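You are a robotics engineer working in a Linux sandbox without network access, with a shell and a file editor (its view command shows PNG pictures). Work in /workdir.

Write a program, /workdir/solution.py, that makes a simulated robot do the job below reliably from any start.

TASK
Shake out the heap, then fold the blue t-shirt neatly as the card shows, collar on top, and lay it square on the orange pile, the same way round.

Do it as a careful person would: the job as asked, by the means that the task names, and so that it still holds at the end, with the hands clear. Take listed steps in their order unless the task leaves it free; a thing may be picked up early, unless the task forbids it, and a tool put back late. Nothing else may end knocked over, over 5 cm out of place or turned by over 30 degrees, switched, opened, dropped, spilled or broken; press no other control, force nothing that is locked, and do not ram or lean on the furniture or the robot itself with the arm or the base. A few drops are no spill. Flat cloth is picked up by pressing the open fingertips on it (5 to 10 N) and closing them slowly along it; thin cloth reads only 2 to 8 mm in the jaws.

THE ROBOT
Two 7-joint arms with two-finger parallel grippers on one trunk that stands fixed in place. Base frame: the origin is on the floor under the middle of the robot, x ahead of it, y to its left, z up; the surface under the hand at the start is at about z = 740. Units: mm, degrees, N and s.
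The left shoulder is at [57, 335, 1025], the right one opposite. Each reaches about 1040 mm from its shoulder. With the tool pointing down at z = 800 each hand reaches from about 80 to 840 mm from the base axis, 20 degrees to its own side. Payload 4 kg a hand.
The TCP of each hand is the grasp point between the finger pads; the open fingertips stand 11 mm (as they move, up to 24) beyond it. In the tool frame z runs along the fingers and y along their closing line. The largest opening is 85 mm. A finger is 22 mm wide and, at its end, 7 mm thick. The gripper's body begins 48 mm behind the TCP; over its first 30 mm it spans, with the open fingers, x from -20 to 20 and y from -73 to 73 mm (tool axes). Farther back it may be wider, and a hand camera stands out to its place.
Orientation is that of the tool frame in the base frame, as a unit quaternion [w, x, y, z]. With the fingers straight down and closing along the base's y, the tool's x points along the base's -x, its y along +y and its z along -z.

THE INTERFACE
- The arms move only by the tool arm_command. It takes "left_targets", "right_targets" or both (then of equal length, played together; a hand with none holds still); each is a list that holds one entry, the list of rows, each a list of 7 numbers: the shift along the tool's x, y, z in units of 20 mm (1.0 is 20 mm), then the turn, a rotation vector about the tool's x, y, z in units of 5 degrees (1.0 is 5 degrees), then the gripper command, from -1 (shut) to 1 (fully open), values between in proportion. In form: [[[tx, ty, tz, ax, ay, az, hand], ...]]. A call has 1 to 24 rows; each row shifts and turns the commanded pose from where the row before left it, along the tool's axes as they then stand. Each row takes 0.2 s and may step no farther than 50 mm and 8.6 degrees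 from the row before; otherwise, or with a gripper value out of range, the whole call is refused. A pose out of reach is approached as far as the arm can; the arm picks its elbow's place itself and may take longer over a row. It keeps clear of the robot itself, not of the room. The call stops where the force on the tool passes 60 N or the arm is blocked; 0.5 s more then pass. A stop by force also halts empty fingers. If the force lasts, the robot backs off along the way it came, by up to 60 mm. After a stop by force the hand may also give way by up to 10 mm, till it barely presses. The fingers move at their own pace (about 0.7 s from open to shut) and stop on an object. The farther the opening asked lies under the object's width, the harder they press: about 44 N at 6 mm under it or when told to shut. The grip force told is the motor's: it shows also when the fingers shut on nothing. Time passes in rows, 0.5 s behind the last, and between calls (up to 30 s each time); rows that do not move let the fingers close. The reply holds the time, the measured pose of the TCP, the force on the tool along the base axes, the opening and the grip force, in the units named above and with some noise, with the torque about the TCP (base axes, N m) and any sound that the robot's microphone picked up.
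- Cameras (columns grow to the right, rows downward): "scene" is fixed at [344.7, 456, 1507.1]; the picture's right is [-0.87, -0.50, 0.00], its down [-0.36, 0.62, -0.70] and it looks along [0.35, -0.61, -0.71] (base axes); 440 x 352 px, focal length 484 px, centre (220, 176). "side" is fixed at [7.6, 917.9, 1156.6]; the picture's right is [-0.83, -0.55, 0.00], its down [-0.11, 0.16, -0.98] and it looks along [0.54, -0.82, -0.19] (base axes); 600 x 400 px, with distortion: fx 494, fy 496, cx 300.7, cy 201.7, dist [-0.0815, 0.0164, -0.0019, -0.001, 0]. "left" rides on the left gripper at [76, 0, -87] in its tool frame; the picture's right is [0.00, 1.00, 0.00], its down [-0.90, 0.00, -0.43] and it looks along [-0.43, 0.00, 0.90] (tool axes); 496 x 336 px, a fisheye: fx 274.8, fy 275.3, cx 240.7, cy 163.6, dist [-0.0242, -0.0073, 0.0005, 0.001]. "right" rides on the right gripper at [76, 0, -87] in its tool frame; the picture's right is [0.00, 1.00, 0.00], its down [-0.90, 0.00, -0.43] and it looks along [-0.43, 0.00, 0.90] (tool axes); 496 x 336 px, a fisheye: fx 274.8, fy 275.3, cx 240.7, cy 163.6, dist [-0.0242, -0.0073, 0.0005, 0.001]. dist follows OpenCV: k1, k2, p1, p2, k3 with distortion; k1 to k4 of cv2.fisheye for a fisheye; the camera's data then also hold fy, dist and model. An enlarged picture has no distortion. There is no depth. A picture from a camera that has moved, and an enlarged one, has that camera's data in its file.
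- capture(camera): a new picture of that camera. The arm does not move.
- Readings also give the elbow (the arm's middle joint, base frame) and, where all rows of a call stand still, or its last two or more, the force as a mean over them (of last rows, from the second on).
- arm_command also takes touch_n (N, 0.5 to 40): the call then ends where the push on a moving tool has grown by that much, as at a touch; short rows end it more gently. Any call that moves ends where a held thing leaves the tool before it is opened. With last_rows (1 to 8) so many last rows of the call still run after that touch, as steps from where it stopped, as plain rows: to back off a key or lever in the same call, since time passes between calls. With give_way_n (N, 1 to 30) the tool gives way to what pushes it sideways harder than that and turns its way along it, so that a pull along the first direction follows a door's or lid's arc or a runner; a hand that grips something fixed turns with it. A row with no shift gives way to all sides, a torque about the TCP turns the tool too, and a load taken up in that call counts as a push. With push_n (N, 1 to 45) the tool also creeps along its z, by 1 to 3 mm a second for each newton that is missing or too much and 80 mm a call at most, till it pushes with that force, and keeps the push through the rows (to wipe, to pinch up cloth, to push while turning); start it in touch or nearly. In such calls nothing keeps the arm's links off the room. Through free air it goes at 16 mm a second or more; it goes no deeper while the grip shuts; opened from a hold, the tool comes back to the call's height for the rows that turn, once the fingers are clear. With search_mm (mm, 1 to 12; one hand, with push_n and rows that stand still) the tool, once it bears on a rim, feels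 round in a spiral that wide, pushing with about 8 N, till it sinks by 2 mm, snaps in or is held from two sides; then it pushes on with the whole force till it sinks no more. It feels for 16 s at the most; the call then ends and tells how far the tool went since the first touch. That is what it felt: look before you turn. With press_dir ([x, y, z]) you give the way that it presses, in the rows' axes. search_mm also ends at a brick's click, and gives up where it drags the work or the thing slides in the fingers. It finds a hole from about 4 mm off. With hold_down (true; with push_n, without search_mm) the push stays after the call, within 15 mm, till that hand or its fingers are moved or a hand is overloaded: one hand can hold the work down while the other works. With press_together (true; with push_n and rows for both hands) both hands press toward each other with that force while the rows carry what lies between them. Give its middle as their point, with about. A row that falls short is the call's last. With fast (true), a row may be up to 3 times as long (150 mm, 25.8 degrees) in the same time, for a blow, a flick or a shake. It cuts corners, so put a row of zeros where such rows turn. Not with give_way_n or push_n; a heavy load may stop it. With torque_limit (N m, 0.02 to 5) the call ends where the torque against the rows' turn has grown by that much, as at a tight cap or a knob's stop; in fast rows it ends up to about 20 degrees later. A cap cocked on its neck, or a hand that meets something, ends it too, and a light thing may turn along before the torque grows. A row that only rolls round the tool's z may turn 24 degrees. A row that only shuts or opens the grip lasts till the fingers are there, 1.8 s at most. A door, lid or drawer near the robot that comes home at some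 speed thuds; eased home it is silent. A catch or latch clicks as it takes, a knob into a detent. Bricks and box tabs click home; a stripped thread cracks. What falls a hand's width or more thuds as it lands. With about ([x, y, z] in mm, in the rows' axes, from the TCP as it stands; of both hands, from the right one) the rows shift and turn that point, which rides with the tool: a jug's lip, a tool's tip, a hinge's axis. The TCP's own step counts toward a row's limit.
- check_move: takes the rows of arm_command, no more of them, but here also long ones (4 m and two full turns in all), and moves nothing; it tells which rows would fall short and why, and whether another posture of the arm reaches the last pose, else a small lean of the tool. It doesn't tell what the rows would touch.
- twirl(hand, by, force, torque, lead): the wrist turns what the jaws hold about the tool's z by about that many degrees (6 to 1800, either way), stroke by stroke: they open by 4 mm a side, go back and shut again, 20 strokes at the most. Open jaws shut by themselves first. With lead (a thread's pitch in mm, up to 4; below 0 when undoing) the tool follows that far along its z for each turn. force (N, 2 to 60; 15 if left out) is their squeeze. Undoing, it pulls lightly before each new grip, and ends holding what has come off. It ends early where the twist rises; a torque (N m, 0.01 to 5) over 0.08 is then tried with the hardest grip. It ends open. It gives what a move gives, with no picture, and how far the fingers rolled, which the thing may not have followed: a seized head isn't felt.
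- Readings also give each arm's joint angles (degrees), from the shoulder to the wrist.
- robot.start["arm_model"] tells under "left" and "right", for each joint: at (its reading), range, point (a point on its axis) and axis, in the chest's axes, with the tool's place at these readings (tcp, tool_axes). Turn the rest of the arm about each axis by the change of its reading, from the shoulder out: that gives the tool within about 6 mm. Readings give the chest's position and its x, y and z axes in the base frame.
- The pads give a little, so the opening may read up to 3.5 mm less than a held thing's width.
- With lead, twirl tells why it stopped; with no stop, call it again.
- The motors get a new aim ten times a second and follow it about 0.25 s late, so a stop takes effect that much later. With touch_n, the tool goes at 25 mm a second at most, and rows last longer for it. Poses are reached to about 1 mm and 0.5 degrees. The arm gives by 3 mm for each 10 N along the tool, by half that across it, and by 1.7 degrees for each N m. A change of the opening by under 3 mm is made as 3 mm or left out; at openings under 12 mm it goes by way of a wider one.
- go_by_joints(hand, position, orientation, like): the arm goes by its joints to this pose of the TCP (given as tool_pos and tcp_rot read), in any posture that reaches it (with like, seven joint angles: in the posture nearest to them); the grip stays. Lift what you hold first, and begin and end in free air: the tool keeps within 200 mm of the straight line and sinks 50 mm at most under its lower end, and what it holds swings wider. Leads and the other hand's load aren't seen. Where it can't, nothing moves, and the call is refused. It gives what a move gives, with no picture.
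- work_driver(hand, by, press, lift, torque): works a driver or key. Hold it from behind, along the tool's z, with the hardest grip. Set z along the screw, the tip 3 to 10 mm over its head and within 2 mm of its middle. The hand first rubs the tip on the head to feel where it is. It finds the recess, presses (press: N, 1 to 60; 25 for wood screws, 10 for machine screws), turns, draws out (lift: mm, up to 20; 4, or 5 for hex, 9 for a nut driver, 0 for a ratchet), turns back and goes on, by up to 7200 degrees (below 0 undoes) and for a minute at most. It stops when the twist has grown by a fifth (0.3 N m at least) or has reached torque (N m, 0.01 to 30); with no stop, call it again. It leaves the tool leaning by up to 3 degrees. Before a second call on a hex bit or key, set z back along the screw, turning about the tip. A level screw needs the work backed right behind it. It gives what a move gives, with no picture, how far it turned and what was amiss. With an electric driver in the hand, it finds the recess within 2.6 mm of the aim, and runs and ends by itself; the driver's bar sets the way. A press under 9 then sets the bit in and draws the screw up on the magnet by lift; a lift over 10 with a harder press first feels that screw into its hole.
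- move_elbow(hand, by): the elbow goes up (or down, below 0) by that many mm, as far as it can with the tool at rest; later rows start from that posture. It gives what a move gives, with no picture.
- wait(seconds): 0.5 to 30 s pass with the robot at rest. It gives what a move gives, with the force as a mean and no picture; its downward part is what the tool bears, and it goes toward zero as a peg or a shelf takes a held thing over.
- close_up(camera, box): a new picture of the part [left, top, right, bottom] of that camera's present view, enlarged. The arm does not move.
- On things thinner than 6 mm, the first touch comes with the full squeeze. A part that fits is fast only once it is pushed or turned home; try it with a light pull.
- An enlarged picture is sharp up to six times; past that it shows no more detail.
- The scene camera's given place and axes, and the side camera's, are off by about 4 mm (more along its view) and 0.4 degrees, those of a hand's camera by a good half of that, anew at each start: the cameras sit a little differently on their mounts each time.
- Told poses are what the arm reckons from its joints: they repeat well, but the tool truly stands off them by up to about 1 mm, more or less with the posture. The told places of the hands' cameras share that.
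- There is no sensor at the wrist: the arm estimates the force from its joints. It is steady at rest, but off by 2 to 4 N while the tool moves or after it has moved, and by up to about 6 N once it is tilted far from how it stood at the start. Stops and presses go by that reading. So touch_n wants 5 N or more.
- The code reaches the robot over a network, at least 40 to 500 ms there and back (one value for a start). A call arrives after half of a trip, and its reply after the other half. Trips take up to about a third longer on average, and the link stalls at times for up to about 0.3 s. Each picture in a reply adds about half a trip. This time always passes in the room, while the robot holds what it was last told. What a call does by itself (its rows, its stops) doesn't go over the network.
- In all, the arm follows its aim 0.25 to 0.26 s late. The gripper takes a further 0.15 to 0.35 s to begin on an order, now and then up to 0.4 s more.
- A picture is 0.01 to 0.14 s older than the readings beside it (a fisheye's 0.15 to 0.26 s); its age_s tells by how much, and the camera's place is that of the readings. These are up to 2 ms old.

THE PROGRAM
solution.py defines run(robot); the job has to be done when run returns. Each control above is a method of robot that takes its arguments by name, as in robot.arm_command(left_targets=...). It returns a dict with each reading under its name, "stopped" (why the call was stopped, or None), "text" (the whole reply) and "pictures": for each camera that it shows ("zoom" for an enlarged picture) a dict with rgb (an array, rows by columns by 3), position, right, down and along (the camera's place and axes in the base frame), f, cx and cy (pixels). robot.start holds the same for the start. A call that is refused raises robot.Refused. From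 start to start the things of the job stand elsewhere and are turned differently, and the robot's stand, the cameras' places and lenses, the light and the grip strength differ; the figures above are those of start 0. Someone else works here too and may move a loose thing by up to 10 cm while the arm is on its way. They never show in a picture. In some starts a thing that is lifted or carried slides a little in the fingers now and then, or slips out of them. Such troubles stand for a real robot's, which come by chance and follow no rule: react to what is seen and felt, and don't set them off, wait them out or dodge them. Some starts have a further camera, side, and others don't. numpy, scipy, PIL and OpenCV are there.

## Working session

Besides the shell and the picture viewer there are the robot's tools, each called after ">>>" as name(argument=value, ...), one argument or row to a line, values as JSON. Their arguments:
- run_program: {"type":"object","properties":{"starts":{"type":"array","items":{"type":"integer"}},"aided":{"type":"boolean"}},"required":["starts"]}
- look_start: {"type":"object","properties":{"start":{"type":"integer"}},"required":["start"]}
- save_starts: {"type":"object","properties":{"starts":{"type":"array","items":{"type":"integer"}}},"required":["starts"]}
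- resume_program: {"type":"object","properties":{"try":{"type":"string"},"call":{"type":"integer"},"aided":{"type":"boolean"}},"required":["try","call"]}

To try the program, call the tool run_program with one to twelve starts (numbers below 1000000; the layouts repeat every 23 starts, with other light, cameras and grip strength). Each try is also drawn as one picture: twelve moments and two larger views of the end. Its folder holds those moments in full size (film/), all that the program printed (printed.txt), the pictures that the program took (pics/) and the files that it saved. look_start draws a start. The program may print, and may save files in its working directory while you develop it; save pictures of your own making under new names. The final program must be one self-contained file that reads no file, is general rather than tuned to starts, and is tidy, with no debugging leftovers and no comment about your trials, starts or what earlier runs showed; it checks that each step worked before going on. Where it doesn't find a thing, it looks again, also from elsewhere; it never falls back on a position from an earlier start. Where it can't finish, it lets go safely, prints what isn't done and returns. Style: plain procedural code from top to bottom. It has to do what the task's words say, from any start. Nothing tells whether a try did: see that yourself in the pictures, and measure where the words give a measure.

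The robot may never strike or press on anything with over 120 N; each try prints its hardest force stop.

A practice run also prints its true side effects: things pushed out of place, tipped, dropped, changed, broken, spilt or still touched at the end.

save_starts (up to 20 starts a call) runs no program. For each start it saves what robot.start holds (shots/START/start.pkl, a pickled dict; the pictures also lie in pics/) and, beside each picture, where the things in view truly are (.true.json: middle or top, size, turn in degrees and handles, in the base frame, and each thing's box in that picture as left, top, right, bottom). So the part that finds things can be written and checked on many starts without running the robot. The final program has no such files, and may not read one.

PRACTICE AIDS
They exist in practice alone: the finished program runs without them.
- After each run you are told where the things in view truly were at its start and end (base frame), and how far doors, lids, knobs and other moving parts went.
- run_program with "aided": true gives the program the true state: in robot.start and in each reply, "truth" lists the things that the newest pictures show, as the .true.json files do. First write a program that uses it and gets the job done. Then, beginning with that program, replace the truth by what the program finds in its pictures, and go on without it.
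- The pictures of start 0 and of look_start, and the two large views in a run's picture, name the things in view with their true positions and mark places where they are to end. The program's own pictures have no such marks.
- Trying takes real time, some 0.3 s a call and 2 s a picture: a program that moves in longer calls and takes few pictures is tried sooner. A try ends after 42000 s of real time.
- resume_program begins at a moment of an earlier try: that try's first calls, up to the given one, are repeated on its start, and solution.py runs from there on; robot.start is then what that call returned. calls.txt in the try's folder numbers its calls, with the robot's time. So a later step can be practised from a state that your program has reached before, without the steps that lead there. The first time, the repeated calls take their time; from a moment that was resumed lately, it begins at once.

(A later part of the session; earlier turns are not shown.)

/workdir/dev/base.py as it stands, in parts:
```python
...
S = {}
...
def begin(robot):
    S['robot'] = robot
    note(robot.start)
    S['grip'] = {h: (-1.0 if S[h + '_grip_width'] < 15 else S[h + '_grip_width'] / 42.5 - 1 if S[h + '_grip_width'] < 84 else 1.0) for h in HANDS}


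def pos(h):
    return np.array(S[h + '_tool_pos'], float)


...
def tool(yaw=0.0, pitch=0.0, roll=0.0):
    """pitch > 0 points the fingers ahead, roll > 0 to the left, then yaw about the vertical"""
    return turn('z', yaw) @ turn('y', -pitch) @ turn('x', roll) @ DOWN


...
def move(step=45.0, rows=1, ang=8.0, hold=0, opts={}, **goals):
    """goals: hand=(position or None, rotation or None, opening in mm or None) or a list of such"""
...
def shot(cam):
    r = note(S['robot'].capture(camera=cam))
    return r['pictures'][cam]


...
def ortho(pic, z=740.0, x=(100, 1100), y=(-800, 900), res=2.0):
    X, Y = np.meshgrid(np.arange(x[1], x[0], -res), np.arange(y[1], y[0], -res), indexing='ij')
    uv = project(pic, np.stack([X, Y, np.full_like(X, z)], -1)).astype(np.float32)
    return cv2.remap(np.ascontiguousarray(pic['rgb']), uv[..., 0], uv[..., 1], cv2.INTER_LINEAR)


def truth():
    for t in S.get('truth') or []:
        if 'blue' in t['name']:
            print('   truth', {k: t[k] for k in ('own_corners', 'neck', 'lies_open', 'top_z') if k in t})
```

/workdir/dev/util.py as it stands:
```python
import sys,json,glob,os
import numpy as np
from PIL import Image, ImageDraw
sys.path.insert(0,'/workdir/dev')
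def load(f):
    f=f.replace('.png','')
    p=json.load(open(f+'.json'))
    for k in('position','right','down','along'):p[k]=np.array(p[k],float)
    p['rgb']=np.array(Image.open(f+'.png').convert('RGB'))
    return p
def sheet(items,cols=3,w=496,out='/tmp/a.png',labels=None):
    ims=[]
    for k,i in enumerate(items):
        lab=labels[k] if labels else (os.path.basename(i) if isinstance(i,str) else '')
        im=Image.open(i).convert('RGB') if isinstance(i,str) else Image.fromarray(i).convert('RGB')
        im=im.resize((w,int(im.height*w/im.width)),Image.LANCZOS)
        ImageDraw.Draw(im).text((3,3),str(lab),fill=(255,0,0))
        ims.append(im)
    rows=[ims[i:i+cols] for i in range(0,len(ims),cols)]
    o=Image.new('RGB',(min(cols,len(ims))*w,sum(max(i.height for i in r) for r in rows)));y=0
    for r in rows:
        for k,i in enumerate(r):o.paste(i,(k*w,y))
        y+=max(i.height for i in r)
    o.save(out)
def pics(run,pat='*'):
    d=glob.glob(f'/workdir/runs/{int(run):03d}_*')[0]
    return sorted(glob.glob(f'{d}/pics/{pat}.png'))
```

>>> run_program(
  starts=[0],
  aided=true,
)

```text
start 0: the program ran to its end; ended at 21 s after 14 calls; force stops 0; side effects: fair tee is still touched; picture: runs/003_start0/film.png
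truly, at the start (base frame, mm): blue t-shirt middle [573.0, 13.0, 768.0], its own corners (two of the hem, then the upper outer ends) [[522.0, 55.0, 742.0], [513.0, -37.0, 742.0], [530.0, -74.0, 741.0], [566.0, 106.0, 741.0]], the middle of its top edge [656.0, -46.0, 742.0], 20% lying open; folded orange t-shirt middle [435.0, 391.0, 771.0], turned -94.0 degrees; folded orange t-shirt middle [445.0, 391.0, 750.0], turned -96.0 degrees
truly, at the end (base frame, mm): blue t-shirt middle [523.0, -30.0, 1133.0], its own corners (two of the hem, then the upper outer ends) [[506.0, -14.0, 1084.0], [461.0, -66.0, 1128.0], [496.0, -96.0, 1079.0], [533.0, -16.0, 1010.0]], the middle of its top edge [572.0, -53.0, 1058.0], 13% lying open; folded orange t-shirt middle [435.0, 391.0, 771.0], turned -94.0 degrees; folded orange t-shirt middle [445.0, 391.0, 750.0], turned -96.0 degrees
_ft_torque: [-0.3, -0.06, -0.35]
right_grip_width: 85.2
right_grasp_force: 0.1
right_joint angles: [16.2, -23.3, 2.0, 101.0, 16.1, 49.4, 161.8]
right_elbow: [-98.0, -382.0, 1411.0]
left joints allow a turn about the tool's z of: [40.0, -180.0]
right joints allow a turn about the tool's z of: [360.0, -50.0]
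chest position: [-0.3, -0.0, 1024.9]
chest axes: [[1.0, 0.0, 0.0], [0.0, 1.0, 0.0], [0.0, 0.0, 1.0]] [] 5.95979905128479
t: 16.7
left_tool_pos: [449.1, 250.3, 1099.9]
left_tcp_rot: [-0.001, -0.001, 1.0, 0.002]
left_wrist_force: [0.4, -0.6, 0.6]
left_mean force: [0.37, -0.51, 0.47]
left_ft_torque: [0.11, 0.08, 0.17]
left_grip_width: 85.2
left_grasp_force: 0.1
left_joint angles: [-5.0, 12.9, -21.4, 82.8, 4.9, 85.3, 163.6]
left_elbow: [151.0, 344.0, 1435.0]
right_tool_pos: [572.9, 14.8, 777.9]
right_tcp_rot: [-0.003, -0.002, 1.0, 0.001]
right_wrist_force: [0.2, 2.3, 4.7]
right_mean force: [0.62, 1.32, 3.16]
right_ft_torque: [-0.34, 0.1, -0.03]
right_grip_width: 14.4
right_grasp_force: 40.7
right_joint angles: [26.7, 58.2, -15.3, 64.7, 15.0, 59.1, 137.4]
right_elbow: [381.2, -174.2, 1247.9]
right joints allow a turn about the tool's z of: [350.0, -60.0]
chest position: [-0.3, -0.0, 1024.9]
chest axes: [[1.0, 0.0, 0.0001], [0.0, 1.0, 0.0], [-0.0001, 0.0, 1.0]] 74.867684841156
t: 20.9
left_tool_pos: [467.6, 324.8, 1100.3]
left_tcp_rot: [0.241, 0.378, 0.861, -0.241]
left_wrist_force: [-0.1, 0.6, -0.1]
left_ft_torque: [-0.27, 0.22, 0.1]
left_grip_width: 85.2
left_grasp_force: 0.1
left_joint angles: [-62.6, 74.2, -131.2, 96.1, 51.8, 89.0, 175.2]
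left_elbow: [230.9, 696.1, 1144.2]
right_tool_pos: [521.9, -27.0, 1181.6]
right_tcp_rot: [-0.001, -0.003, 1.0, 0.001]
right_wrist_force: [1.2, 1.6, 0.9]
right_ft_torque: [-0.35, 0.28, -0.13]
right_grip_width: 14.0
right_grasp_force: 38.6
right_joint angles: [32.8, 41.0, -0.9, 20.9, 0.5, 118.2, 147.0]
right_elbow: [295.0, -185.1, 1343.2]
right hand out of reach, approached as far as the arm can: row 12 (row 12: joint 6 at its end (1 is at the shoulder); short by 23.0 mm and 0.0 degrees)
left joints allow a turn about the tool's z of: [10.0, -360.0]
right joints allow a turn about the tool's z of: [320.0, -30.0]
chest position: [-0.2, 0.1, 1024.9]
chest axes: [[1.0, 0.0, 0.0], [0.0, 1.0, -0.0001], [0.0, 0.0001, 1.0]] 140.39189958572388
   truth {'own_corners': [[506.0, -14.0, 1084.0], [460.0, -66.0, 1128.0], [496.0, -96.0, 1079.0], [534.0, -16.0, 1010.0]], 'neck': [572.0, -52.0, 1057.0], 'lies_open': 0.13, 'top_z': 1202.0}
```

```bash
cd /workdir; cat runs/003_start0/calls.txt; grep -E "stopped|reach|\] [0-9]|^[0-9]" runs/003_start0/printed.txt | cut -c1-200; python3 -c "
import sys;sys.path.insert(0,'dev')
from util import *
sheet(pics(3)[4:],cols=3,w=496)"
```

```text
1 1.9 s arm_command
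2 2.0 s capture
3 2.1 s capture
4 6.9 s arm_command
5 7.0 s capture
6 7.1 s capture
7 11.0 s arm_command
8 11.1 s capture
9 13.1 s arm_command
10 16.7 s arm_command
11 20.9 s arm_command
12 21.0 s capture
13 21.1 s capture
14 21.3 s capture
left hand out of reach, approached as far as the arm can: row 4 (row 4: joint 6 at its end (1 is at the shoulder); short by 6.0 mm and 1.0 degrees)
chest axes: [[1.0, 0.0, 0.0], [0.0, 1.0, 0.0], [0.0, 0.0, 1.0]] [] 1.4871482849121094
3.100332021713257
chest axes: [[1.0, 0.0, 0.0], [0.0, 1.0, 0.0], [0.0, 0.0, 1.0]] [] 5.95979905128479
chest axes: [[1.0, 0.0, 0.0001], [0.0, 1.0, 0.0], [-0.0001, 0.0, 1.0]] 74.867684841156
right hand out of reach, approached as far as the arm can: row 12 (row 12: joint 6 at its end (1 is at the shoulder); short by 23.0 mm and 0.0 degrees)
chest axes: [[1.0, 0.0, 0.0], [0.0, 1.0, -0.0001], [0.0, 0.0001, 1.0]] 140.39189958572388
```

View /tmp/a.png

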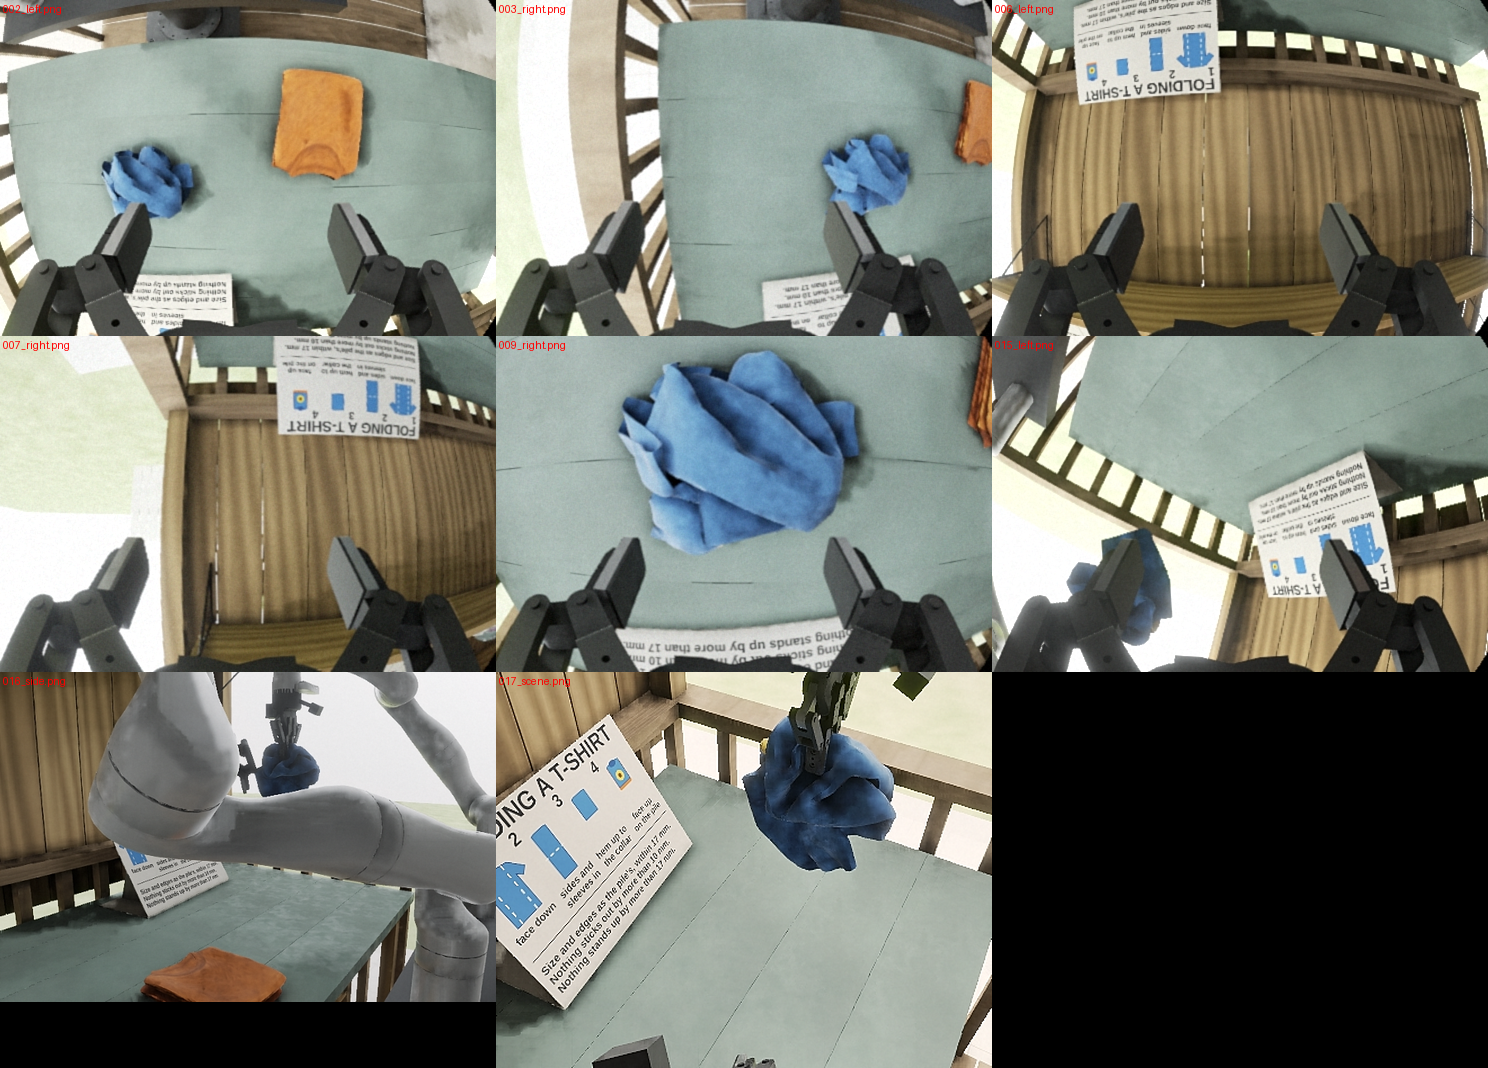

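View /workdir/runs/003_start0/film.png

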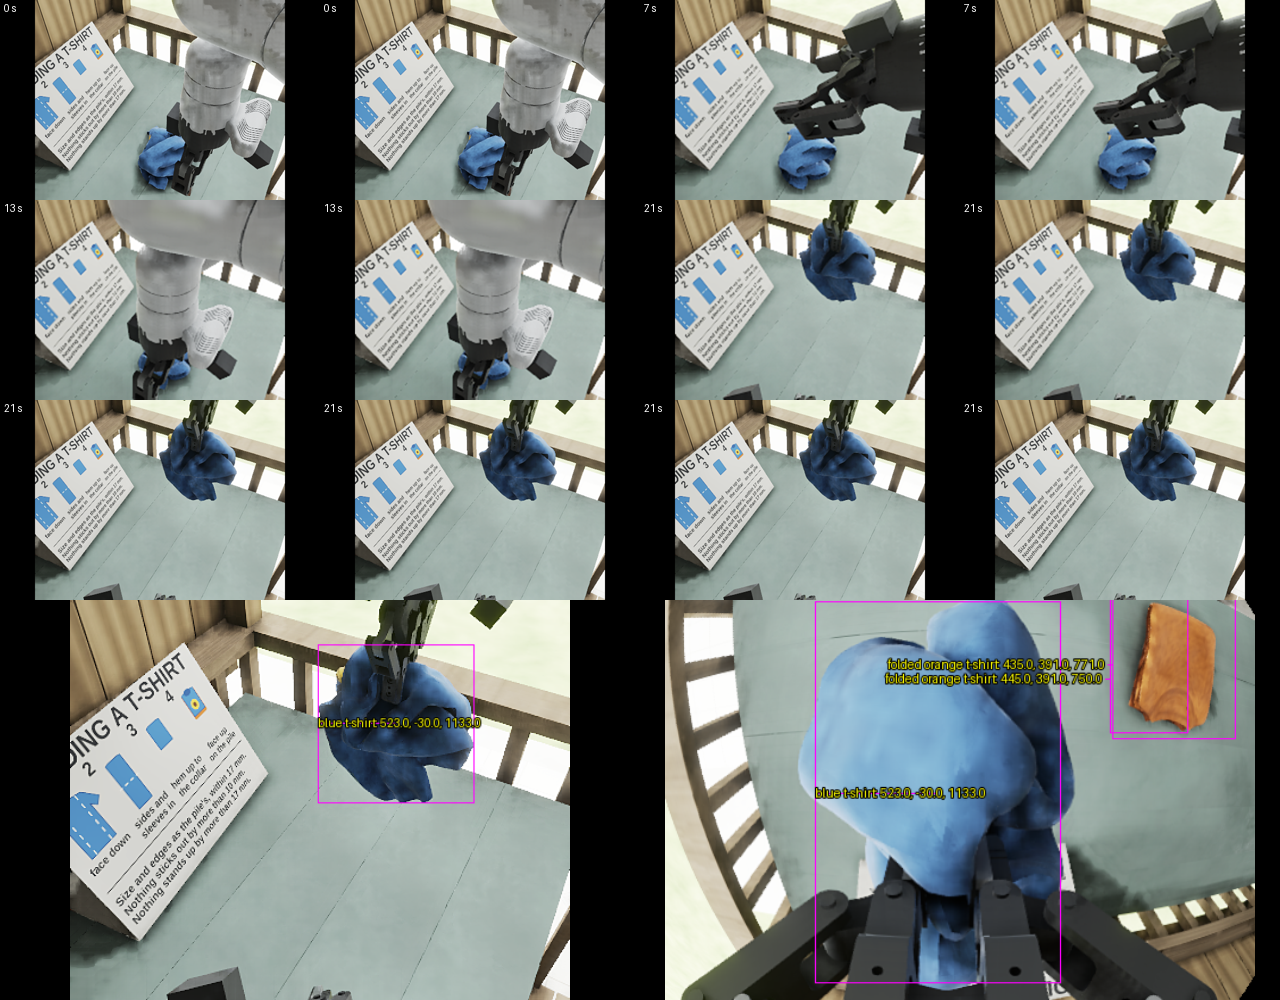

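```bash
cd /workdir/dev; cat >> util.py <<'E'
import cv2
def grid(im,x=(100,1100),y=(-800,900),res=2.0,d=100):
    im=im.copy()
    for X in range(int(np.ceil(x[0]/d)*d),int(x[1]),d):
        r=int((x[1]-X)/res);im[r:r+1,::3]=(255,0,0);cv2.putText(im,str(X),(2,r-2),0,.35,(255,0,0))
    for Y in range(int(np.ceil(y[0]/d)*d),int(y[1]),d):
        c=int((y[1]-Y)/res);im[::3,c:c+1]=(255,0,0);cv2.putText(im,str(Y),(c+2,10),0,.35,(255,0,0))
    return im
E
python3 - <<'E'
from util import *
from base import *
import pickle
L=[grid(ortho(load(f))) for f in pics(3)[4:6]]
for s in (17,8,11,18):
    d=pickle.load(open(f'../shots/{s}/start.pkl','rb'))
    a=ortho(d['pictures']['left']);b=ortho(d['pictures']['right'])
    m=int((900-(d['left_tool_pos'][1]+d['right_tool_pos'][1])/2)/2)
    a[:,m:]=b[:,m:]
    L.append(grid(a))
sheet(L,cols=2,w=800)
E
```

```text
(no output)
```

View /tmp/a.png

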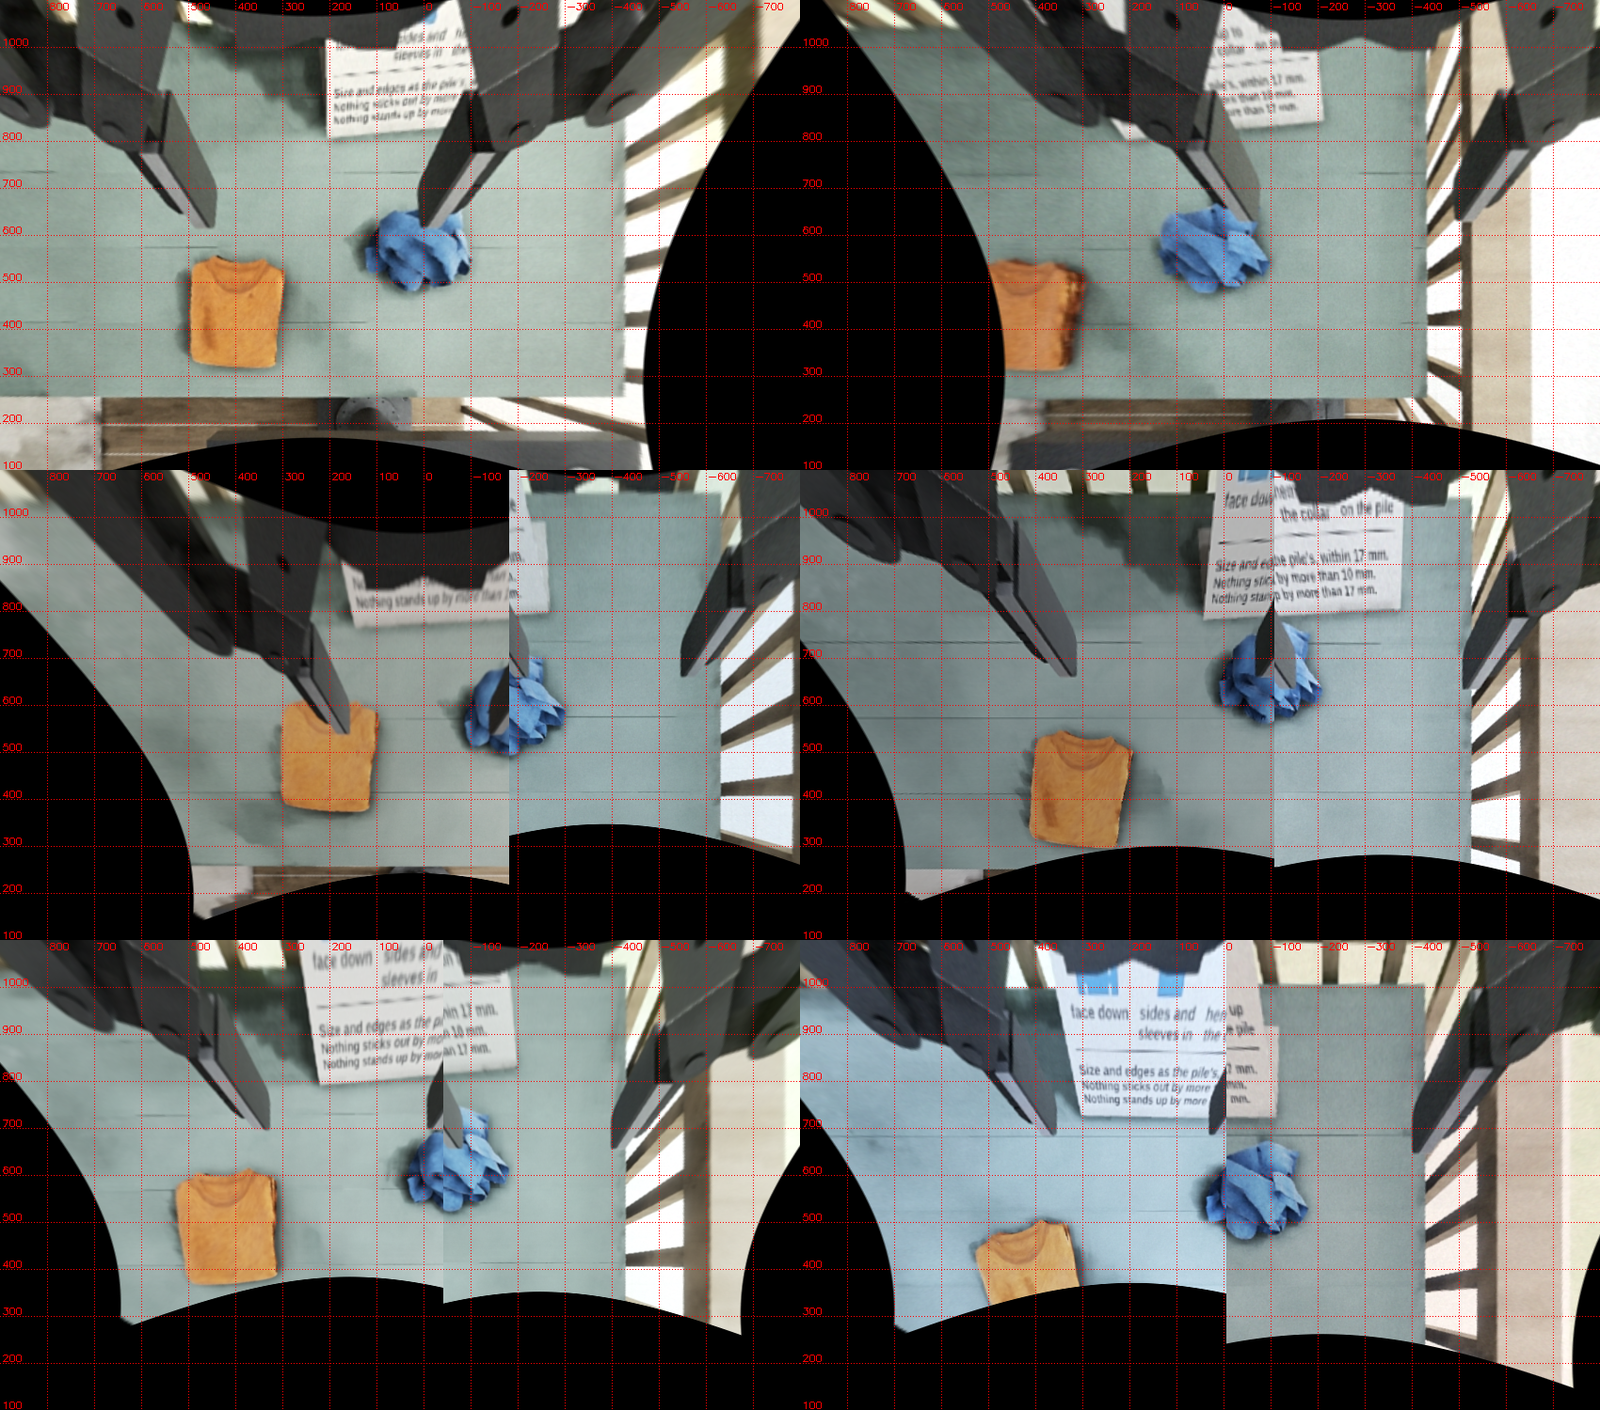

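```bash
cd /workdir/dev; cat > e2.py <<'E'
T0=time.time()
def log(tag,*hs):
    print(f"[{S['t']:.1f}s {time.time()-T0:.0f}r] {tag}", *[f"{h[0]}: {S[h+'_tool_pos']} F{S[h+'_wrist_force']} w{S[h+'_grip_width']} j{np.round(S[h+'_joint angles']).astype(int).tolist()}" for h in hs], [l[:150] for l in S['last']['text'].split('\n') if 'reach' in l or 'sound' in l])
def blue():
    return [t for t in S['truth'] if 'blue' in t['name']][0]
def run(robot):
    begin(robot)
    b=blue(); c=np.array(b['centre'][:2])
    k={573:2,637:3,607:0,616:4}[int(c[0])]
    p=np.array((b['own_corners']+[b['neck']])[k][:2])
    d=(c-p)/np.linalg.norm(c-p)
    p=p+d*(12 if k in(2,3) else -5)
    move(right=([*p,880],tool(),45),left=([450,330,1150],tool(),85)); shot('right')
    move(right=([*p,768],tool(),45)); log('down','right')
    move(right=(None,None,45),rows=2,opts=dict(push_n=7)); log('push','right')
    move(right=[(None,None,w) for w in (36,27,18,9,0,0,0)],opts=dict(push_n=7)); log('shut','right')
    shot('right')
    move(right=[([*p,900],),([500,-150,1450],tool(0,70))],left=[(None,),([480,330,1150],tool(-40,60))]); log('up','right','left')
    shot('left');shot('side');truth()
    P=pos('right')
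    move(right=[(P+[0,0,z],) for z in (-100,-100,0,0,-100,-100,0,0,0,0)],step=140,opts=dict(fast=True)); log('shaken','right')
    shot('left');shot('side');truth()
    move(right=[([500,100,1350],tool(0,60)),([500,-350,800],tool(0,0))],left=[([450,400,1200],tool(0,0)),(None,)]); log('laid','right')
    move(right=[(None,None,60),(None,None,60),(None,None,60),([450,-100,1200],tool(0,-10),85)]); log('away','right')
    shot('right');truth()
E
cat base.py e2.py > ../solution.py
```

```text
(no output)
```

>>> run_program(
  starts=[0,1,2,3],
  aided=true,
)

```text
start 0: the program ran to its end; ended at 31 s after 16 calls; force stops 0; side effects: none; picture: runs/004_start0/film.png
truly, at the start (base frame, mm): blue t-shirt middle [573.0, 13.0, 768.0], its own corners (two of the hem, then the upper outer ends) [[522.0, 55.0, 742.0], [513.0, -37.0, 742.0], [530.0, -74.0, 741.0], [566.0, 106.0, 741.0]], the middle of its top edge [656.0, -46.0, 742.0], 20% lying open; folded orange t-shirt middle [435.0, 391.0, 771.0], turned -94.0 degrees; folded orange t-shirt middle [445.0, 391.0, 750.0], turned -96.0 degrees
truly, at the end (base frame, mm): blue t-shirt middle [537.0, -216.0, 762.0], its own corners (two of the hem, then the upper outer ends) [[470.0, -224.0, 742.0], [507.0, -315.0, 742.0], [500.0, -367.0, 745.0], [513.0, 12.0, 743.0]], the middle of its top edge [567.0, -178.0, 743.0], 31% lying open; folded orange t-shirt middle [435.0, 391.0, 771.0], turned -94.0 degrees; folded orange t-shirt middle [445.0, 391.0, 750.0], turned -96.0 degrees
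[3.9s 9r] down r: [535.6, -63.3, 769.5] F[0.2, 0.1, 5.3] w45.6 j[6, 58, -44, 84, 45, 56, 118] []
[4.9s 20r] push r: [535.3, -63.5, 769.3] F[1.1, 0.9, 5.6] w45.6 j[6, 58, -44, 84, 45, 56, 118] []
[8.7s 72r] shut r: [535.5, -61.6, 770.5] F[0.5, 3.3, 7.3] w3.6 j[6, 58, -44, 84, 45, 56, 118] []
[13.4s 132r] up r: [499.4, -144.8, 1446.7] F[0.9, 2.7, 0.4] w3.6 j[-14, -12, -46, 76, 32, 54, 140] l: [479.8, 331.0, 1149.5] F[-1.1, 0.3, 0.5] w85.2 j[-82, 70, -132, 116, 61, 56, 169] []
   truth {'own_corners': [[523.0, -185.0, 1248.0], [522.0, -174.0, 1407.0], [509.0, -171.0, 1415.0], [539.0, -99.0, 1058.0]], 'neck': [612.0, -158.0, 1271.0], 'lies_open': 0.1, 'top_z': 1474.0}
[17.0s 165r] shaken r: [499.0, -145.1, 1446.6] F[0.8, 1.9, -0.1] w3.6 j[-15, -12, -46, 76, 32, 54, 140] []
   truth {'own_corners': [[522.0, -184.0, 1247.0], [521.0, -175.0, 1408.0], [508.0, -172.0, 1415.0], [531.0, -97.0, 1056.0]], 'neck': [610.0, -156.0, 1268.0], 'lies_open': 0.1, 'top_z': 1474.0}
[24.9s 240r] laid r: [501.0, -348.1, 800.2] F[0.6, 0.3, 0.3] w3.6 j[-42, 63, -72, 105, 66, 68, 126] []
[30.7s 259r] away r: [452.2, -106.7, 1186.3] F[1.0, 1.1, -0.6] w85.2 j[12, 32, -37, 43, 13, 117, 140] ['right hand out of reach, approached as far as the arm can: row 14 (row 14: joint 6 at its end (1 is at the shoulder); short by 15.0 mm and 0.0 degrees']
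   truth {'own_corners': [[470.0, -224.0, 742.0], [507.0, -315.0, 742.0], [500.0, -367.0, 745.0], [513.0, 12.0, 743.0]], 'neck': [567.0, -178.0, 743.0], 'lies_open': 0.31, 'top_z': 809.0}

start 1: the program ran to its end; ended at 37 s after 16 calls; force stops 0; side effects: none; picture: runs/004_start1/film.png
truly, at the start (base frame, mm): blue t-shirt middle [637.0, -36.0, 768.0], its own corners (two of the hem, then the upper outer ends) [[574.0, -19.0, 742.0], [604.0, -106.0, 742.0], [635.0, -132.0, 741.0], [591.0, 46.0, 741.0]], the middle of its top edge [737.0, -54.0, 742.0], 21% lying open; folded orange t-shirt middle [449.0, 394.0, 771.0], turned -89.0 degrees; folded orange t-shirt middle [459.0, 398.0, 750.0], turned -91.0 degrees
truly, at the end (base frame, mm): blue t-shirt middle [524.0, -268.0, 764.0], its own corners (two of the hem, then the upper outer ends) [[499.0, -189.0, 748.0], [500.0, -252.0, 747.0], [577.0, -251.0, 741.0], [469.0, -118.0, 743.0]], the middle of its top edge [552.0, -200.0, 743.0], 25% lying open; folded orange t-shirt middle [449.0, 394.0, 771.0], turned -89.0 degrees; folded orange t-shirt middle [459.0, 398.0, 750.0], turned -91.0 degrees
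[4.7s 9r] down r: [597.5, 35.0, 772.1] F[0.2, -1.0, 9.1] w46.1 j[16, 72, -55, 55, 54, 75, 120] []
[5.7s 20r] push r: [597.3, 35.1, 772.2] F[1.3, -0.8, 7.6] w45.4 j[16, 72, -55, 55, 54, 75, 120] []
[13.6s 163r] shut r: [598.4, 34.6, 774.3] F[-0.1, -1.9, 6.9] w7.7 j[16, 72, -55, 54, 54, 75, 120] []
[18.7s 230r] up r: [503.2, -151.2, 1444.1] F[-0.2, -5.4, -0.6] w3.8 j[-22, -14, -48, 76, 24, 51, 146] l: [480.0, 329.6, 1150.1] F[0.0, -0.1, -0.1] w85.1 j[-82, 70, -132, 116, 62, 55, 168] []
   truth {'own_corners': [[541.0, -136.0, 1246.0], [530.0, -157.0, 1289.0], [603.0, -224.0, 1233.0], [518.0, -97.0, 1198.0]], 'neck': [602.0, -150.0, 1252.0], 'lies_open': 0.13, 'top_z': 1469.0}
[23.3s 274r] shaken r: [502.9, -151.1, 1445.0] F[1.1, -5.1, -1.7] w3.8 j[-22, -14, -47, 76, 24, 51, 146] []
   truth {'own_corners': [[538.0, -137.0, 1245.0], [525.0, -160.0, 1287.0], [593.0, -226.0, 1231.0], [520.0, -94.0, 1196.0]], 'neck': [598.0, -151.0, 1251.0], 'lies_open': 0.13, 'top_z': 1469.0}
[31.5s 353r] laid r: [499.7, -349.7, 799.9] F[-0.5, 1.6, 0.9] w3.8 j[-30, 46, -43, 105, 42, 47, 145] []
[36.8s 381r] away r: [450.5, -102.8, 1201.8] F[0.3, -0.1, -1.2] w85.1 j[16, 29, -27, 42, 7, 117, 143] []
   truth {'own_corners': [[499.0, -189.0, 748.0], [500.0, -252.0, 747.0], [577.0, -251.0, 741.0], [469.0, -118.0, 743.0]], 'neck': [552.0, -200.0, 743.0], 'lies_open': 0.25, 'top_z': 813.0}

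start 2: the program ran to its end; ended at 24 s after 16 calls; force stops 0; side effects: none; picture: runs/004_start2/film.png
truly, at the start (base frame, mm): blue t-shirt middle [607.0, -13.0, 768.0], its own corners (two of the hem, then the upper outer ends) [[548.0, 16.0, 742.0], [561.0, -75.0, 742.0], [585.0, -107.0, 741.0], [579.0, 76.0, 741.0]], the middle of its top edge [701.0, -52.0, 742.0], 21% lying open; folded orange t-shirt middle [400.0, 344.0, 771.0], turned -89.0 degrees; folded orange t-shirt middle [410.0, 348.0, 750.0], turned -91.0 degrees; folding card middle [829.0, 101.0, 873.0], turned -85.0 degrees
truly, at the end (base frame, mm): blue t-shirt middle [566.0, -35.0, 763.0], its own corners (two of the hem, then the upper outer ends) [[468.0, -74.0, 742.0], [522.0, -181.0, 742.0], [599.0, -86.0, 741.0], [437.0, 1.0, 741.0]], the middle of its top edge [589.0, -55.0, 747.0], 25% lying open; folded orange t-shirt middle [400.0, 344.0, 771.0], turned -89.0 degrees; folded orange t-shirt middle [410.0, 348.0, 750.0], turned -91.0 degrees
[4.4s 8r] down r: [543.7, 19.6, 771.0] F[-2.0, 0.0, 7.5] w46.0 j[68, 86, 96, 74, -88, 96, -174] []
[5.4s 17r] push r: [543.7, 19.2, 771.0] F[-2.2, 0.3, 6.4] w46.0 j[68, 86, 96, 74, -88, 96, -174] []
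[8.9s 72r] shut r: [544.1, 19.2, 773.2] F[-1.0, 1.2, 6.4] w3.6 j[68, 85, 95, 74, -88, 96, -173] []
[13.7s 144r] up r: [503.2, -147.4, 1448.0] F[-1.4, 1.1, -2.6] w3.6 j[91, 48, 154, 77, -74, 83, -154] l: [481.0, 330.3, 1149.4] F[-1.0, 3.3, 1.8] w85.3 j[-87, 66, -126, 116, 54, 48, 175] []
   truth {'own_corners': [[525.0, -169.0, 1305.0], [509.0, -225.0, 1286.0], [628.0, -173.0, 1160.0], [497.0, -138.0, 1242.0]], 'neck': [593.0, -178.0, 1216.0], 'lies_open': 0.12, 'top_z': 1468.0}
[17.2s 181r] shaken r: [503.0, -147.2, 1447.6] F[-2.1, 0.9, -3.2] w3.6 j[92, 48, 154, 78, -73, 82, -154] []
   truth {'own_corners': [[525.0, -171.0, 1304.0], [503.0, -225.0, 1286.0], [618.0, -184.0, 1159.0], [495.0, -144.0, 1240.0]], 'neck': [591.0, -182.0, 1216.0], 'lies_open': 0.12, 'top_z': 1468.0}
[20.4s 226r] laid r: [531.0, -16.1, 1367.0] F[-0.2, 1.9, -2.2] w3.6 j[82, 58, 152, 66, -82, 96, -172] []
[23.4s 244r] away r: [493.3, -55.5, 1289.1] F[-1.4, -0.3, -1.7] w85.3 j[73, 47, 133, 50, -72, 118, -176] ['right hand out of reach, approached as far as the arm can: row 8 (row 8: joint 6, 7 at its end (1 is at the shoulder); short by 19.0 mm and 7.0 degree']
   truth {'own_corners': [[468.0, -74.0, 742.0], [522.0, -181.0, 742.0], [599.0, -86.0, 741.0], [437.0, 1.0, 741.0]], 'neck': [589.0, -55.0, 747.0], 'lies_open': 0.25, 'top_z': 833.0}

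start 3: the program ran to its end; ended at 40 s after 16 calls; force stops 0; side effects: none; picture: runs/004_start3/film.png
truly, at the start (base frame, mm): blue t-shirt middle [616.0, -102.0, 768.0], its own corners (two of the hem, then the upper outer ends) [[551.0, -108.0, 742.0], [608.0, -179.0, 742.0], [646.0, -194.0, 741.0], [546.0, -41.0, 741.0]], the middle of its top edge [717.0, -86.0, 742.0], 20% lying open; folded orange t-shirt middle [491.0, 294.0, 771.0], turned -94.0 degrees; folded orange t-shirt middle [501.0, 293.0, 750.0], turned -97.0 degrees
truly, at the end (base frame, mm): blue t-shirt middle [459.0, -189.0, 759.0], its own corners (two of the hem, then the upper outer ends) [[467.0, -43.0, 742.0], [457.0, -58.0, 742.0], [509.0, -242.0, 741.0], [504.0, -117.0, 745.0]], the middle of its top edge [477.0, -352.0, 750.0], 31% lying open; folded orange t-shirt middle [491.0, 294.0, 771.0], turned -94.0 degrees
[4.0s 7r] down r: [723.1, -84.7, 769.5] F[-1.0, -0.6, 2.2] w45.2 j[10, 80, -60, 30, 59, 84, 144] []
[5.1s 15r] push r: [722.1, -84.7, 765.1] F[-1.2, -0.9, 3.3] w45.2 j[9, 80, -60, 31, 59, 84, 144] []
[17.5s 162r] shut r: [722.9, -85.1, 766.7] F[0.3, -0.9, 6.8] w8.0 j[9, 80, -60, 31, 59, 84, 144] []
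[22.4s 224r] up r: [502.0, -152.8, 1446.3] F[-1.6, 0.5, -0.9] w4.4 j[-61, 14, -129, 76, 72, 76, 120] l: [480.2, 329.4, 1150.8] F[-1.1, 1.5, -0.7] w85.2 j[-82, 71, -132, 116, 61, 56, 169] []
   truth {'own_corners': [[525.0, -157.0, 995.0], [501.0, -173.0, 1026.0], [574.0, -128.0, 1257.0], [549.0, -112.0, 1171.0]], 'neck': [522.0, -153.0, 1426.0], 'lies_open': 0.1, 'top_z': 1459.0}
[26.0s 256r] shaken r: [502.1, -152.8, 1445.7] F[-2.8, -1.3, -0.6] w4.4 j[-61, 14, -129, 76, 72, 76, 120] []
   truth {'own_corners': [[518.0, -149.0, 993.0], [500.0, -168.0, 1025.0], [575.0, -125.0, 1257.0], [550.0, -114.0, 1169.0]], 'neck': [522.0, -153.0, 1426.0], 'lies_open': 0.1, 'top_z': 1458.0}
[34.3s 329r] laid r: [502.4, -349.4, 800.3] F[0.0, 1.1, 2.8] w4.4 j[-44, 68, -79, 104, 71, 75, 124] []
[39.9s 344r] away r: [448.4, -99.6, 1199.9] F[1.0, 0.6, 1.1] w85.2 j[17, 29, -25, 42, 7, 117, 143] []
   truth {'own_corners': [[467.0, -43.0, 742.0], [457.0, -58.0, 742.0], [509.0, -242.0, 741.0], [504.0, -117.0, 745.0]], 'neck': [477.0, -352.0, 750.0], 'lies_open': 0.31, 'top_z': 797.0}
```

```bash
cd /workdir; ls runs/004_start0/pics/*.png | xargs -n1 basename | tr '\n' ' '; python3 -c "
import sys;sys.path.insert(0,'dev')
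from util import *
L=[]
for s in range(4):
    f=sorted(glob.glob(f'runs/004_start{s}/pics/*.png'))[4:]
    L+=[f[0],f[1],f[4],f[6]]
sheet(L,cols=4,w=440)"
```

```text
000_left.png 000_right.png 000_scene.png 000_side.png 002_right.png 007_right.png 009_left.png 010_side.png 013_left.png 014_side.png 020_right.png 
```

View /tmp/a.png

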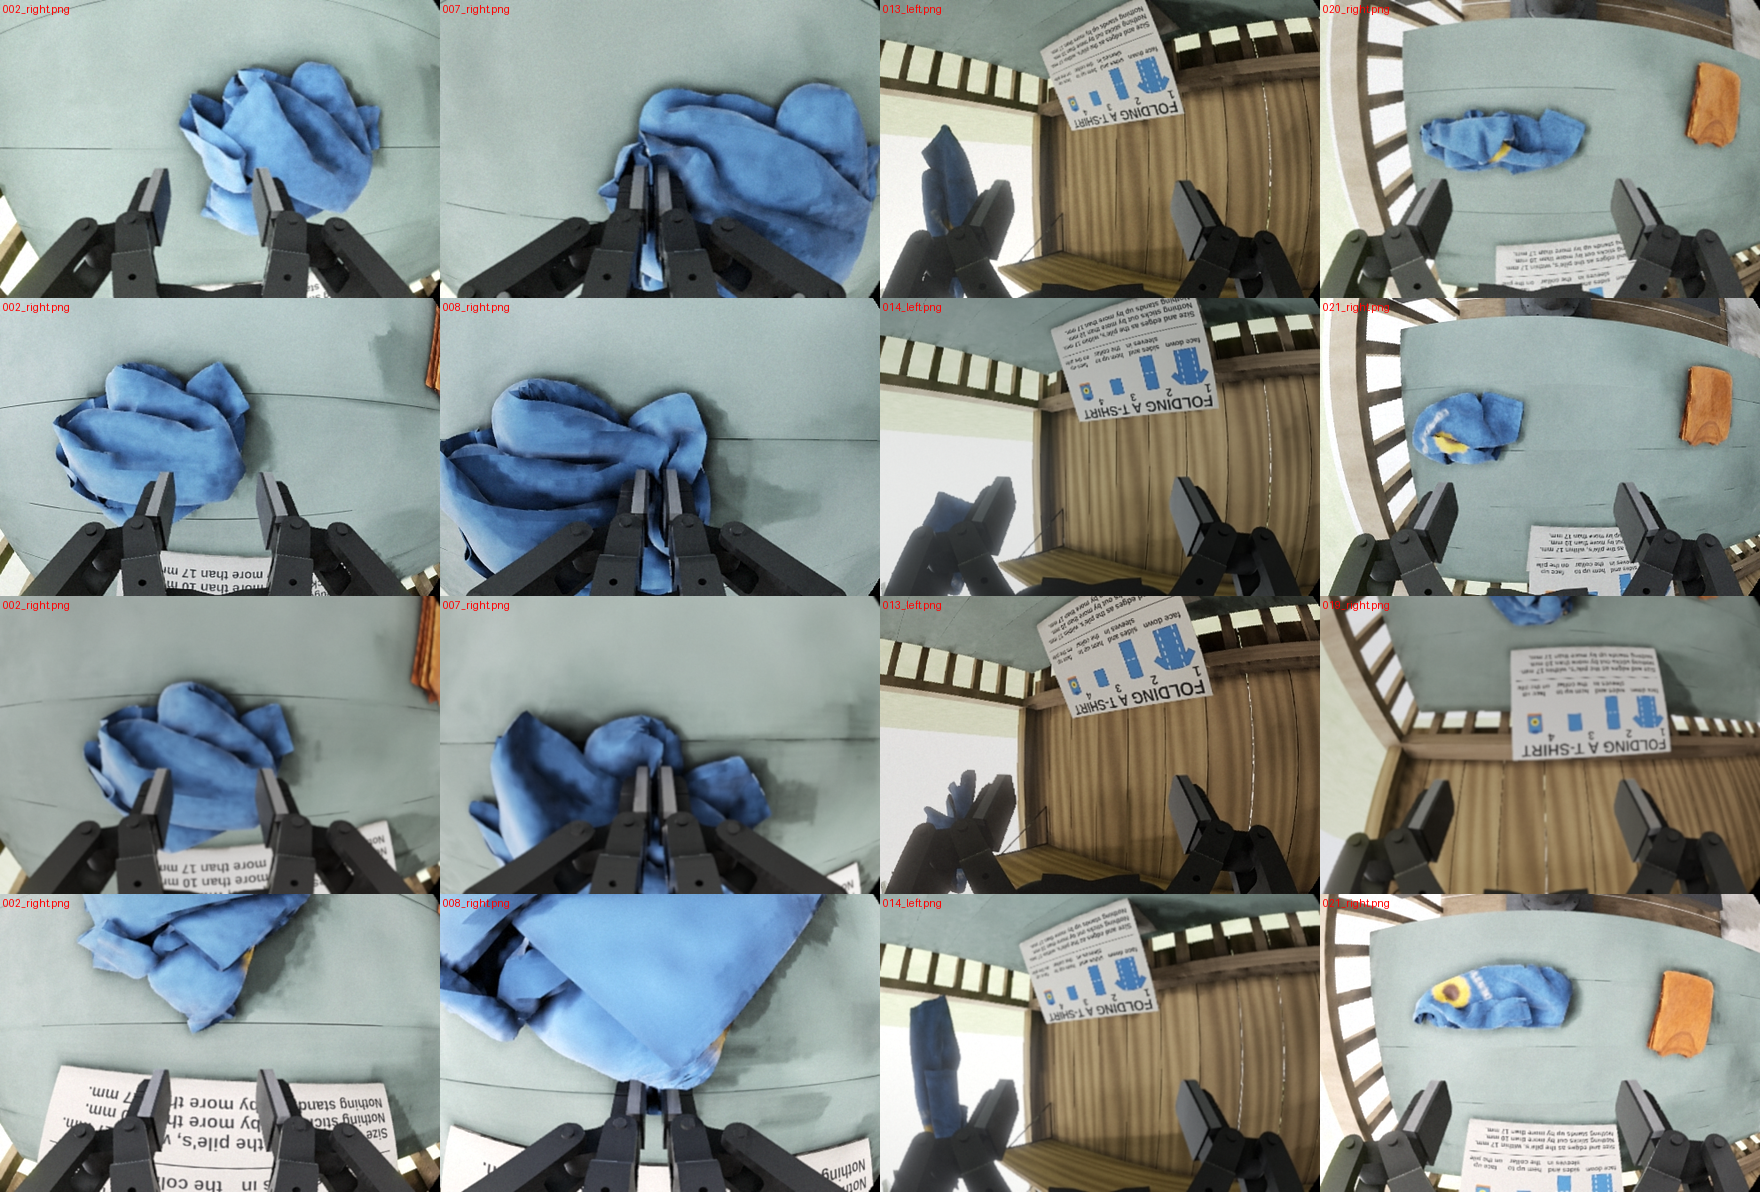

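```bash
cd /workdir/dev; cat > kin.py <<'E'
import numpy as np,pickle
from scipy.spatial.transform import Rotation as Rot
from scipy.optimize import least_squares
D=pickle.load(open('/workdir/shots/0/start.pkl','rb'));M=D['arm_model'];CH=np.array([0,0,1025.])
def fk(h,q):
    m=M[h];R=np.eye(3);t=np.zeros(3);pts=[]
    for i in range(7):
        p=np.array(m['point'][i]);pts.append(R@p+t+CH)
        Q=Rot.from_rotvec(np.array(m['axis'][i])*np.radians(q[i]-m['at'][i])).as_matrix()
        t=t+R@(p-Q@p);R=R@Q
    return R@np.array(m['tcp'])+t+CH,R@np.array(m['tool_axes']).T,np.array(pts)
def ik(h,p,R,q0,w=0.02):
    lo,hi=np.array(M[h]['range']).T
    def f(q):
        a,B,_=fk(h,q)
        return np.r_[a-p,np.degrees(Rot.from_matrix(B.T@R).as_rotvec())*3,w*(q-q0)]
    r=least_squares(f,np.clip(q0,lo+1,hi-1),bounds=(lo,hi))
    return r.x,np.linalg.norm(r.fun[:6])
def frame(z,x):
    z=np.array(z,float);z/=np.linalg.norm(z);x=np.array(x,float);x-=z*(x@z);x/=np.linalg.norm(x)
    return np.stack([x,np.cross(z,x),z],1)
E
python3 - <<'E'
from kin import *
for s in range(20):
    d=pickle.load(open(f'/workdir/shots/{s}/start.pkl','rb'))
    print(s,np.round(d['left_joint angles']).astype(int),np.round(d['right_joint angles']).astype(int),np.round(d['arm_model']['left']['point'][0]),np.round(d['arm_model']['right']['point'][0]))
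print(fk('right',[6, 58, -44, 84, 45, 56, 118])[:2])
q0=np.array([-10,30,-40,90,20,60,-40.])
for p,R in [([450,-250,1100],frame([0,0,-1],[1,0,0])),([480,-300,1250],frame([.43,0,-.9],[1,0,0])),([500,-100,1550],frame([1,.6,0],[0,0,1])),([500,-100,950],frame([1,1,-.2],[0,0,1])),([500,-100,950],frame([0.3,1,-.2],[0,0,1])),([350,-400,950],frame([0.5,1,-.2],[0,0,1]))]:
    q,e=ik('right',np.array(p),R,q0);print(p,np.round(q),round(e,1),np.round(fk('right',q)[2][3]))
E
```

```text
0 [-30  19 -68  87  17  86 142] [-26  31 -62  88  28  78 142] [  60.  330. -128.] [  60. -330. -128.]
1 [-33  28 -82  89  28  87 130] [-37  35 -81  82  34  92 138] [  60.  330. -128.] [  60. -330. -128.]
2 [ -3  28 -32  82  15  75 150] [  29   27   51   88  -22   75 -156] [  60.  330. -128.] [  60. -330. -128.]
3 [  2  21 -37  85  13  78 140] [-45  40 -87  94  40  86 135] [  60.  330. -128.] [  60. -330. -128.]
4 [  8  16 -23  83   6  82 148] [-24  31 -64  79  28  86 142] [  60.  330. -128.] [  60. -330. -128.]
5 [-28  32 -69  81  30  86 141] [-18  32 -56  82  26  80 142] [  60.  330. -128.] [  60. -330. -128.]
6 [ -3  20 -42  84  13  82 141] [-17  15 -50  85  12  85 147] [  60.  330. -128.] [  60. -330. -128.]
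7 [ 11  23 -29  82  11  78 139] [-37  30 -75  82  29  90 144] [  60.  330. -128.] [  60. -330. -128.]
8 [  8  20 -31  79  10  84 142] [119 -39  77  95  38  94 138] [  60.  330. -128.] [  60. -330. -128.]
9 [ -9  33 -49  79  25  79 140] [-30  34 -68  89  32  79 140] [  60.  330. -128.] [  60. -330. -128.]
10 [ -3  21 -44  80  14  85 140] [-41  29 -78  82  29  91 146] [  60.  330. -128.] [  60. -330. -128.]
11 [  0  30 -34  76  17  79 146] [-30  34 -68  88  31  80 140] [  60.  330. -128.] [  60. -330. -128.]
12 [  3  16 -30  82   8  84 147] [-32  34 -70  90  32  79 139] [  60.  330. -128.] [  60. -330. -128.]
13 [ 13  22 -27  80  10  80 140] [-36  20 -74  90  19  85 141] [  60.  330. -128.] [  60. -330. -128.]
14 [  4  18 -34  78  10  87 144] [  29   23   55   88  -19   79 -152] [  60.  330. -128.] [  60. -330. -128.]
15 [-25  36 -70  83  34  84 136] [-10  17 -46  85  12  83 144] [  60.  330. -128.] [  60. -330. -128.]
16 [ -7  27 -36  84  16  74 150] [-48  38 -89  93  38  87 137] [  60.  330. -128.] [  60. -330. -128.]
17 [ 26  22 -26  88  10  72 126] [  34   25   62   92  -22   76 -149] [  60.  330. -128.] [  60. -330. -128.]
18 [ -7  27 -38  79  16  80 149] [-33  20 -74  86  20  88 140] [  60.  330. -128.] [  60. -330. -128.]
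19 [ -2  33 -40  78  21  77 142] [-39  37 -81  88  36  86 136] [  60.  330. -128.] [  60. -330. -128.]
(array([535.37980854, -61.81986536, 772.63319453]), array([[-9.99985116e-01,  9.35125229e-04,  5.52290151e-03],
       [ 9.78735246e-04,  9.99970294e-01,  7.75000488e-03],
       [-5.51628943e-03,  7.75609420e-03, -9.99955527e-01]]))
[450, -250, 1100] [-20.  16. -43.  82.  11.  86. -22.] 0.0 [ 163. -376. 1431.]
[480, -300, 1250] [-22.  -1. -26.  76.   1.  80.  -4.] 0.0 [  45. -331. 1446.]
[500, -100, 1550] [ 35. -15.   8.  83. -10.  22.  11.] 0.1 [ -23. -395. 1432.]
[500, -100, 950] [-43.  86. -72. 145.  13. -56.  78.] 5.8 [ 362. -621. 1061.]
[500, -100, 950] [-48.  66. -58. 122. 100. -29. -12.] 0.0 [ 311. -619. 1200.]
[350, -400, 950] [-108.  109. -102.  119.   34.   63.   63.] 0.0 [ -79. -706.  896.]
```

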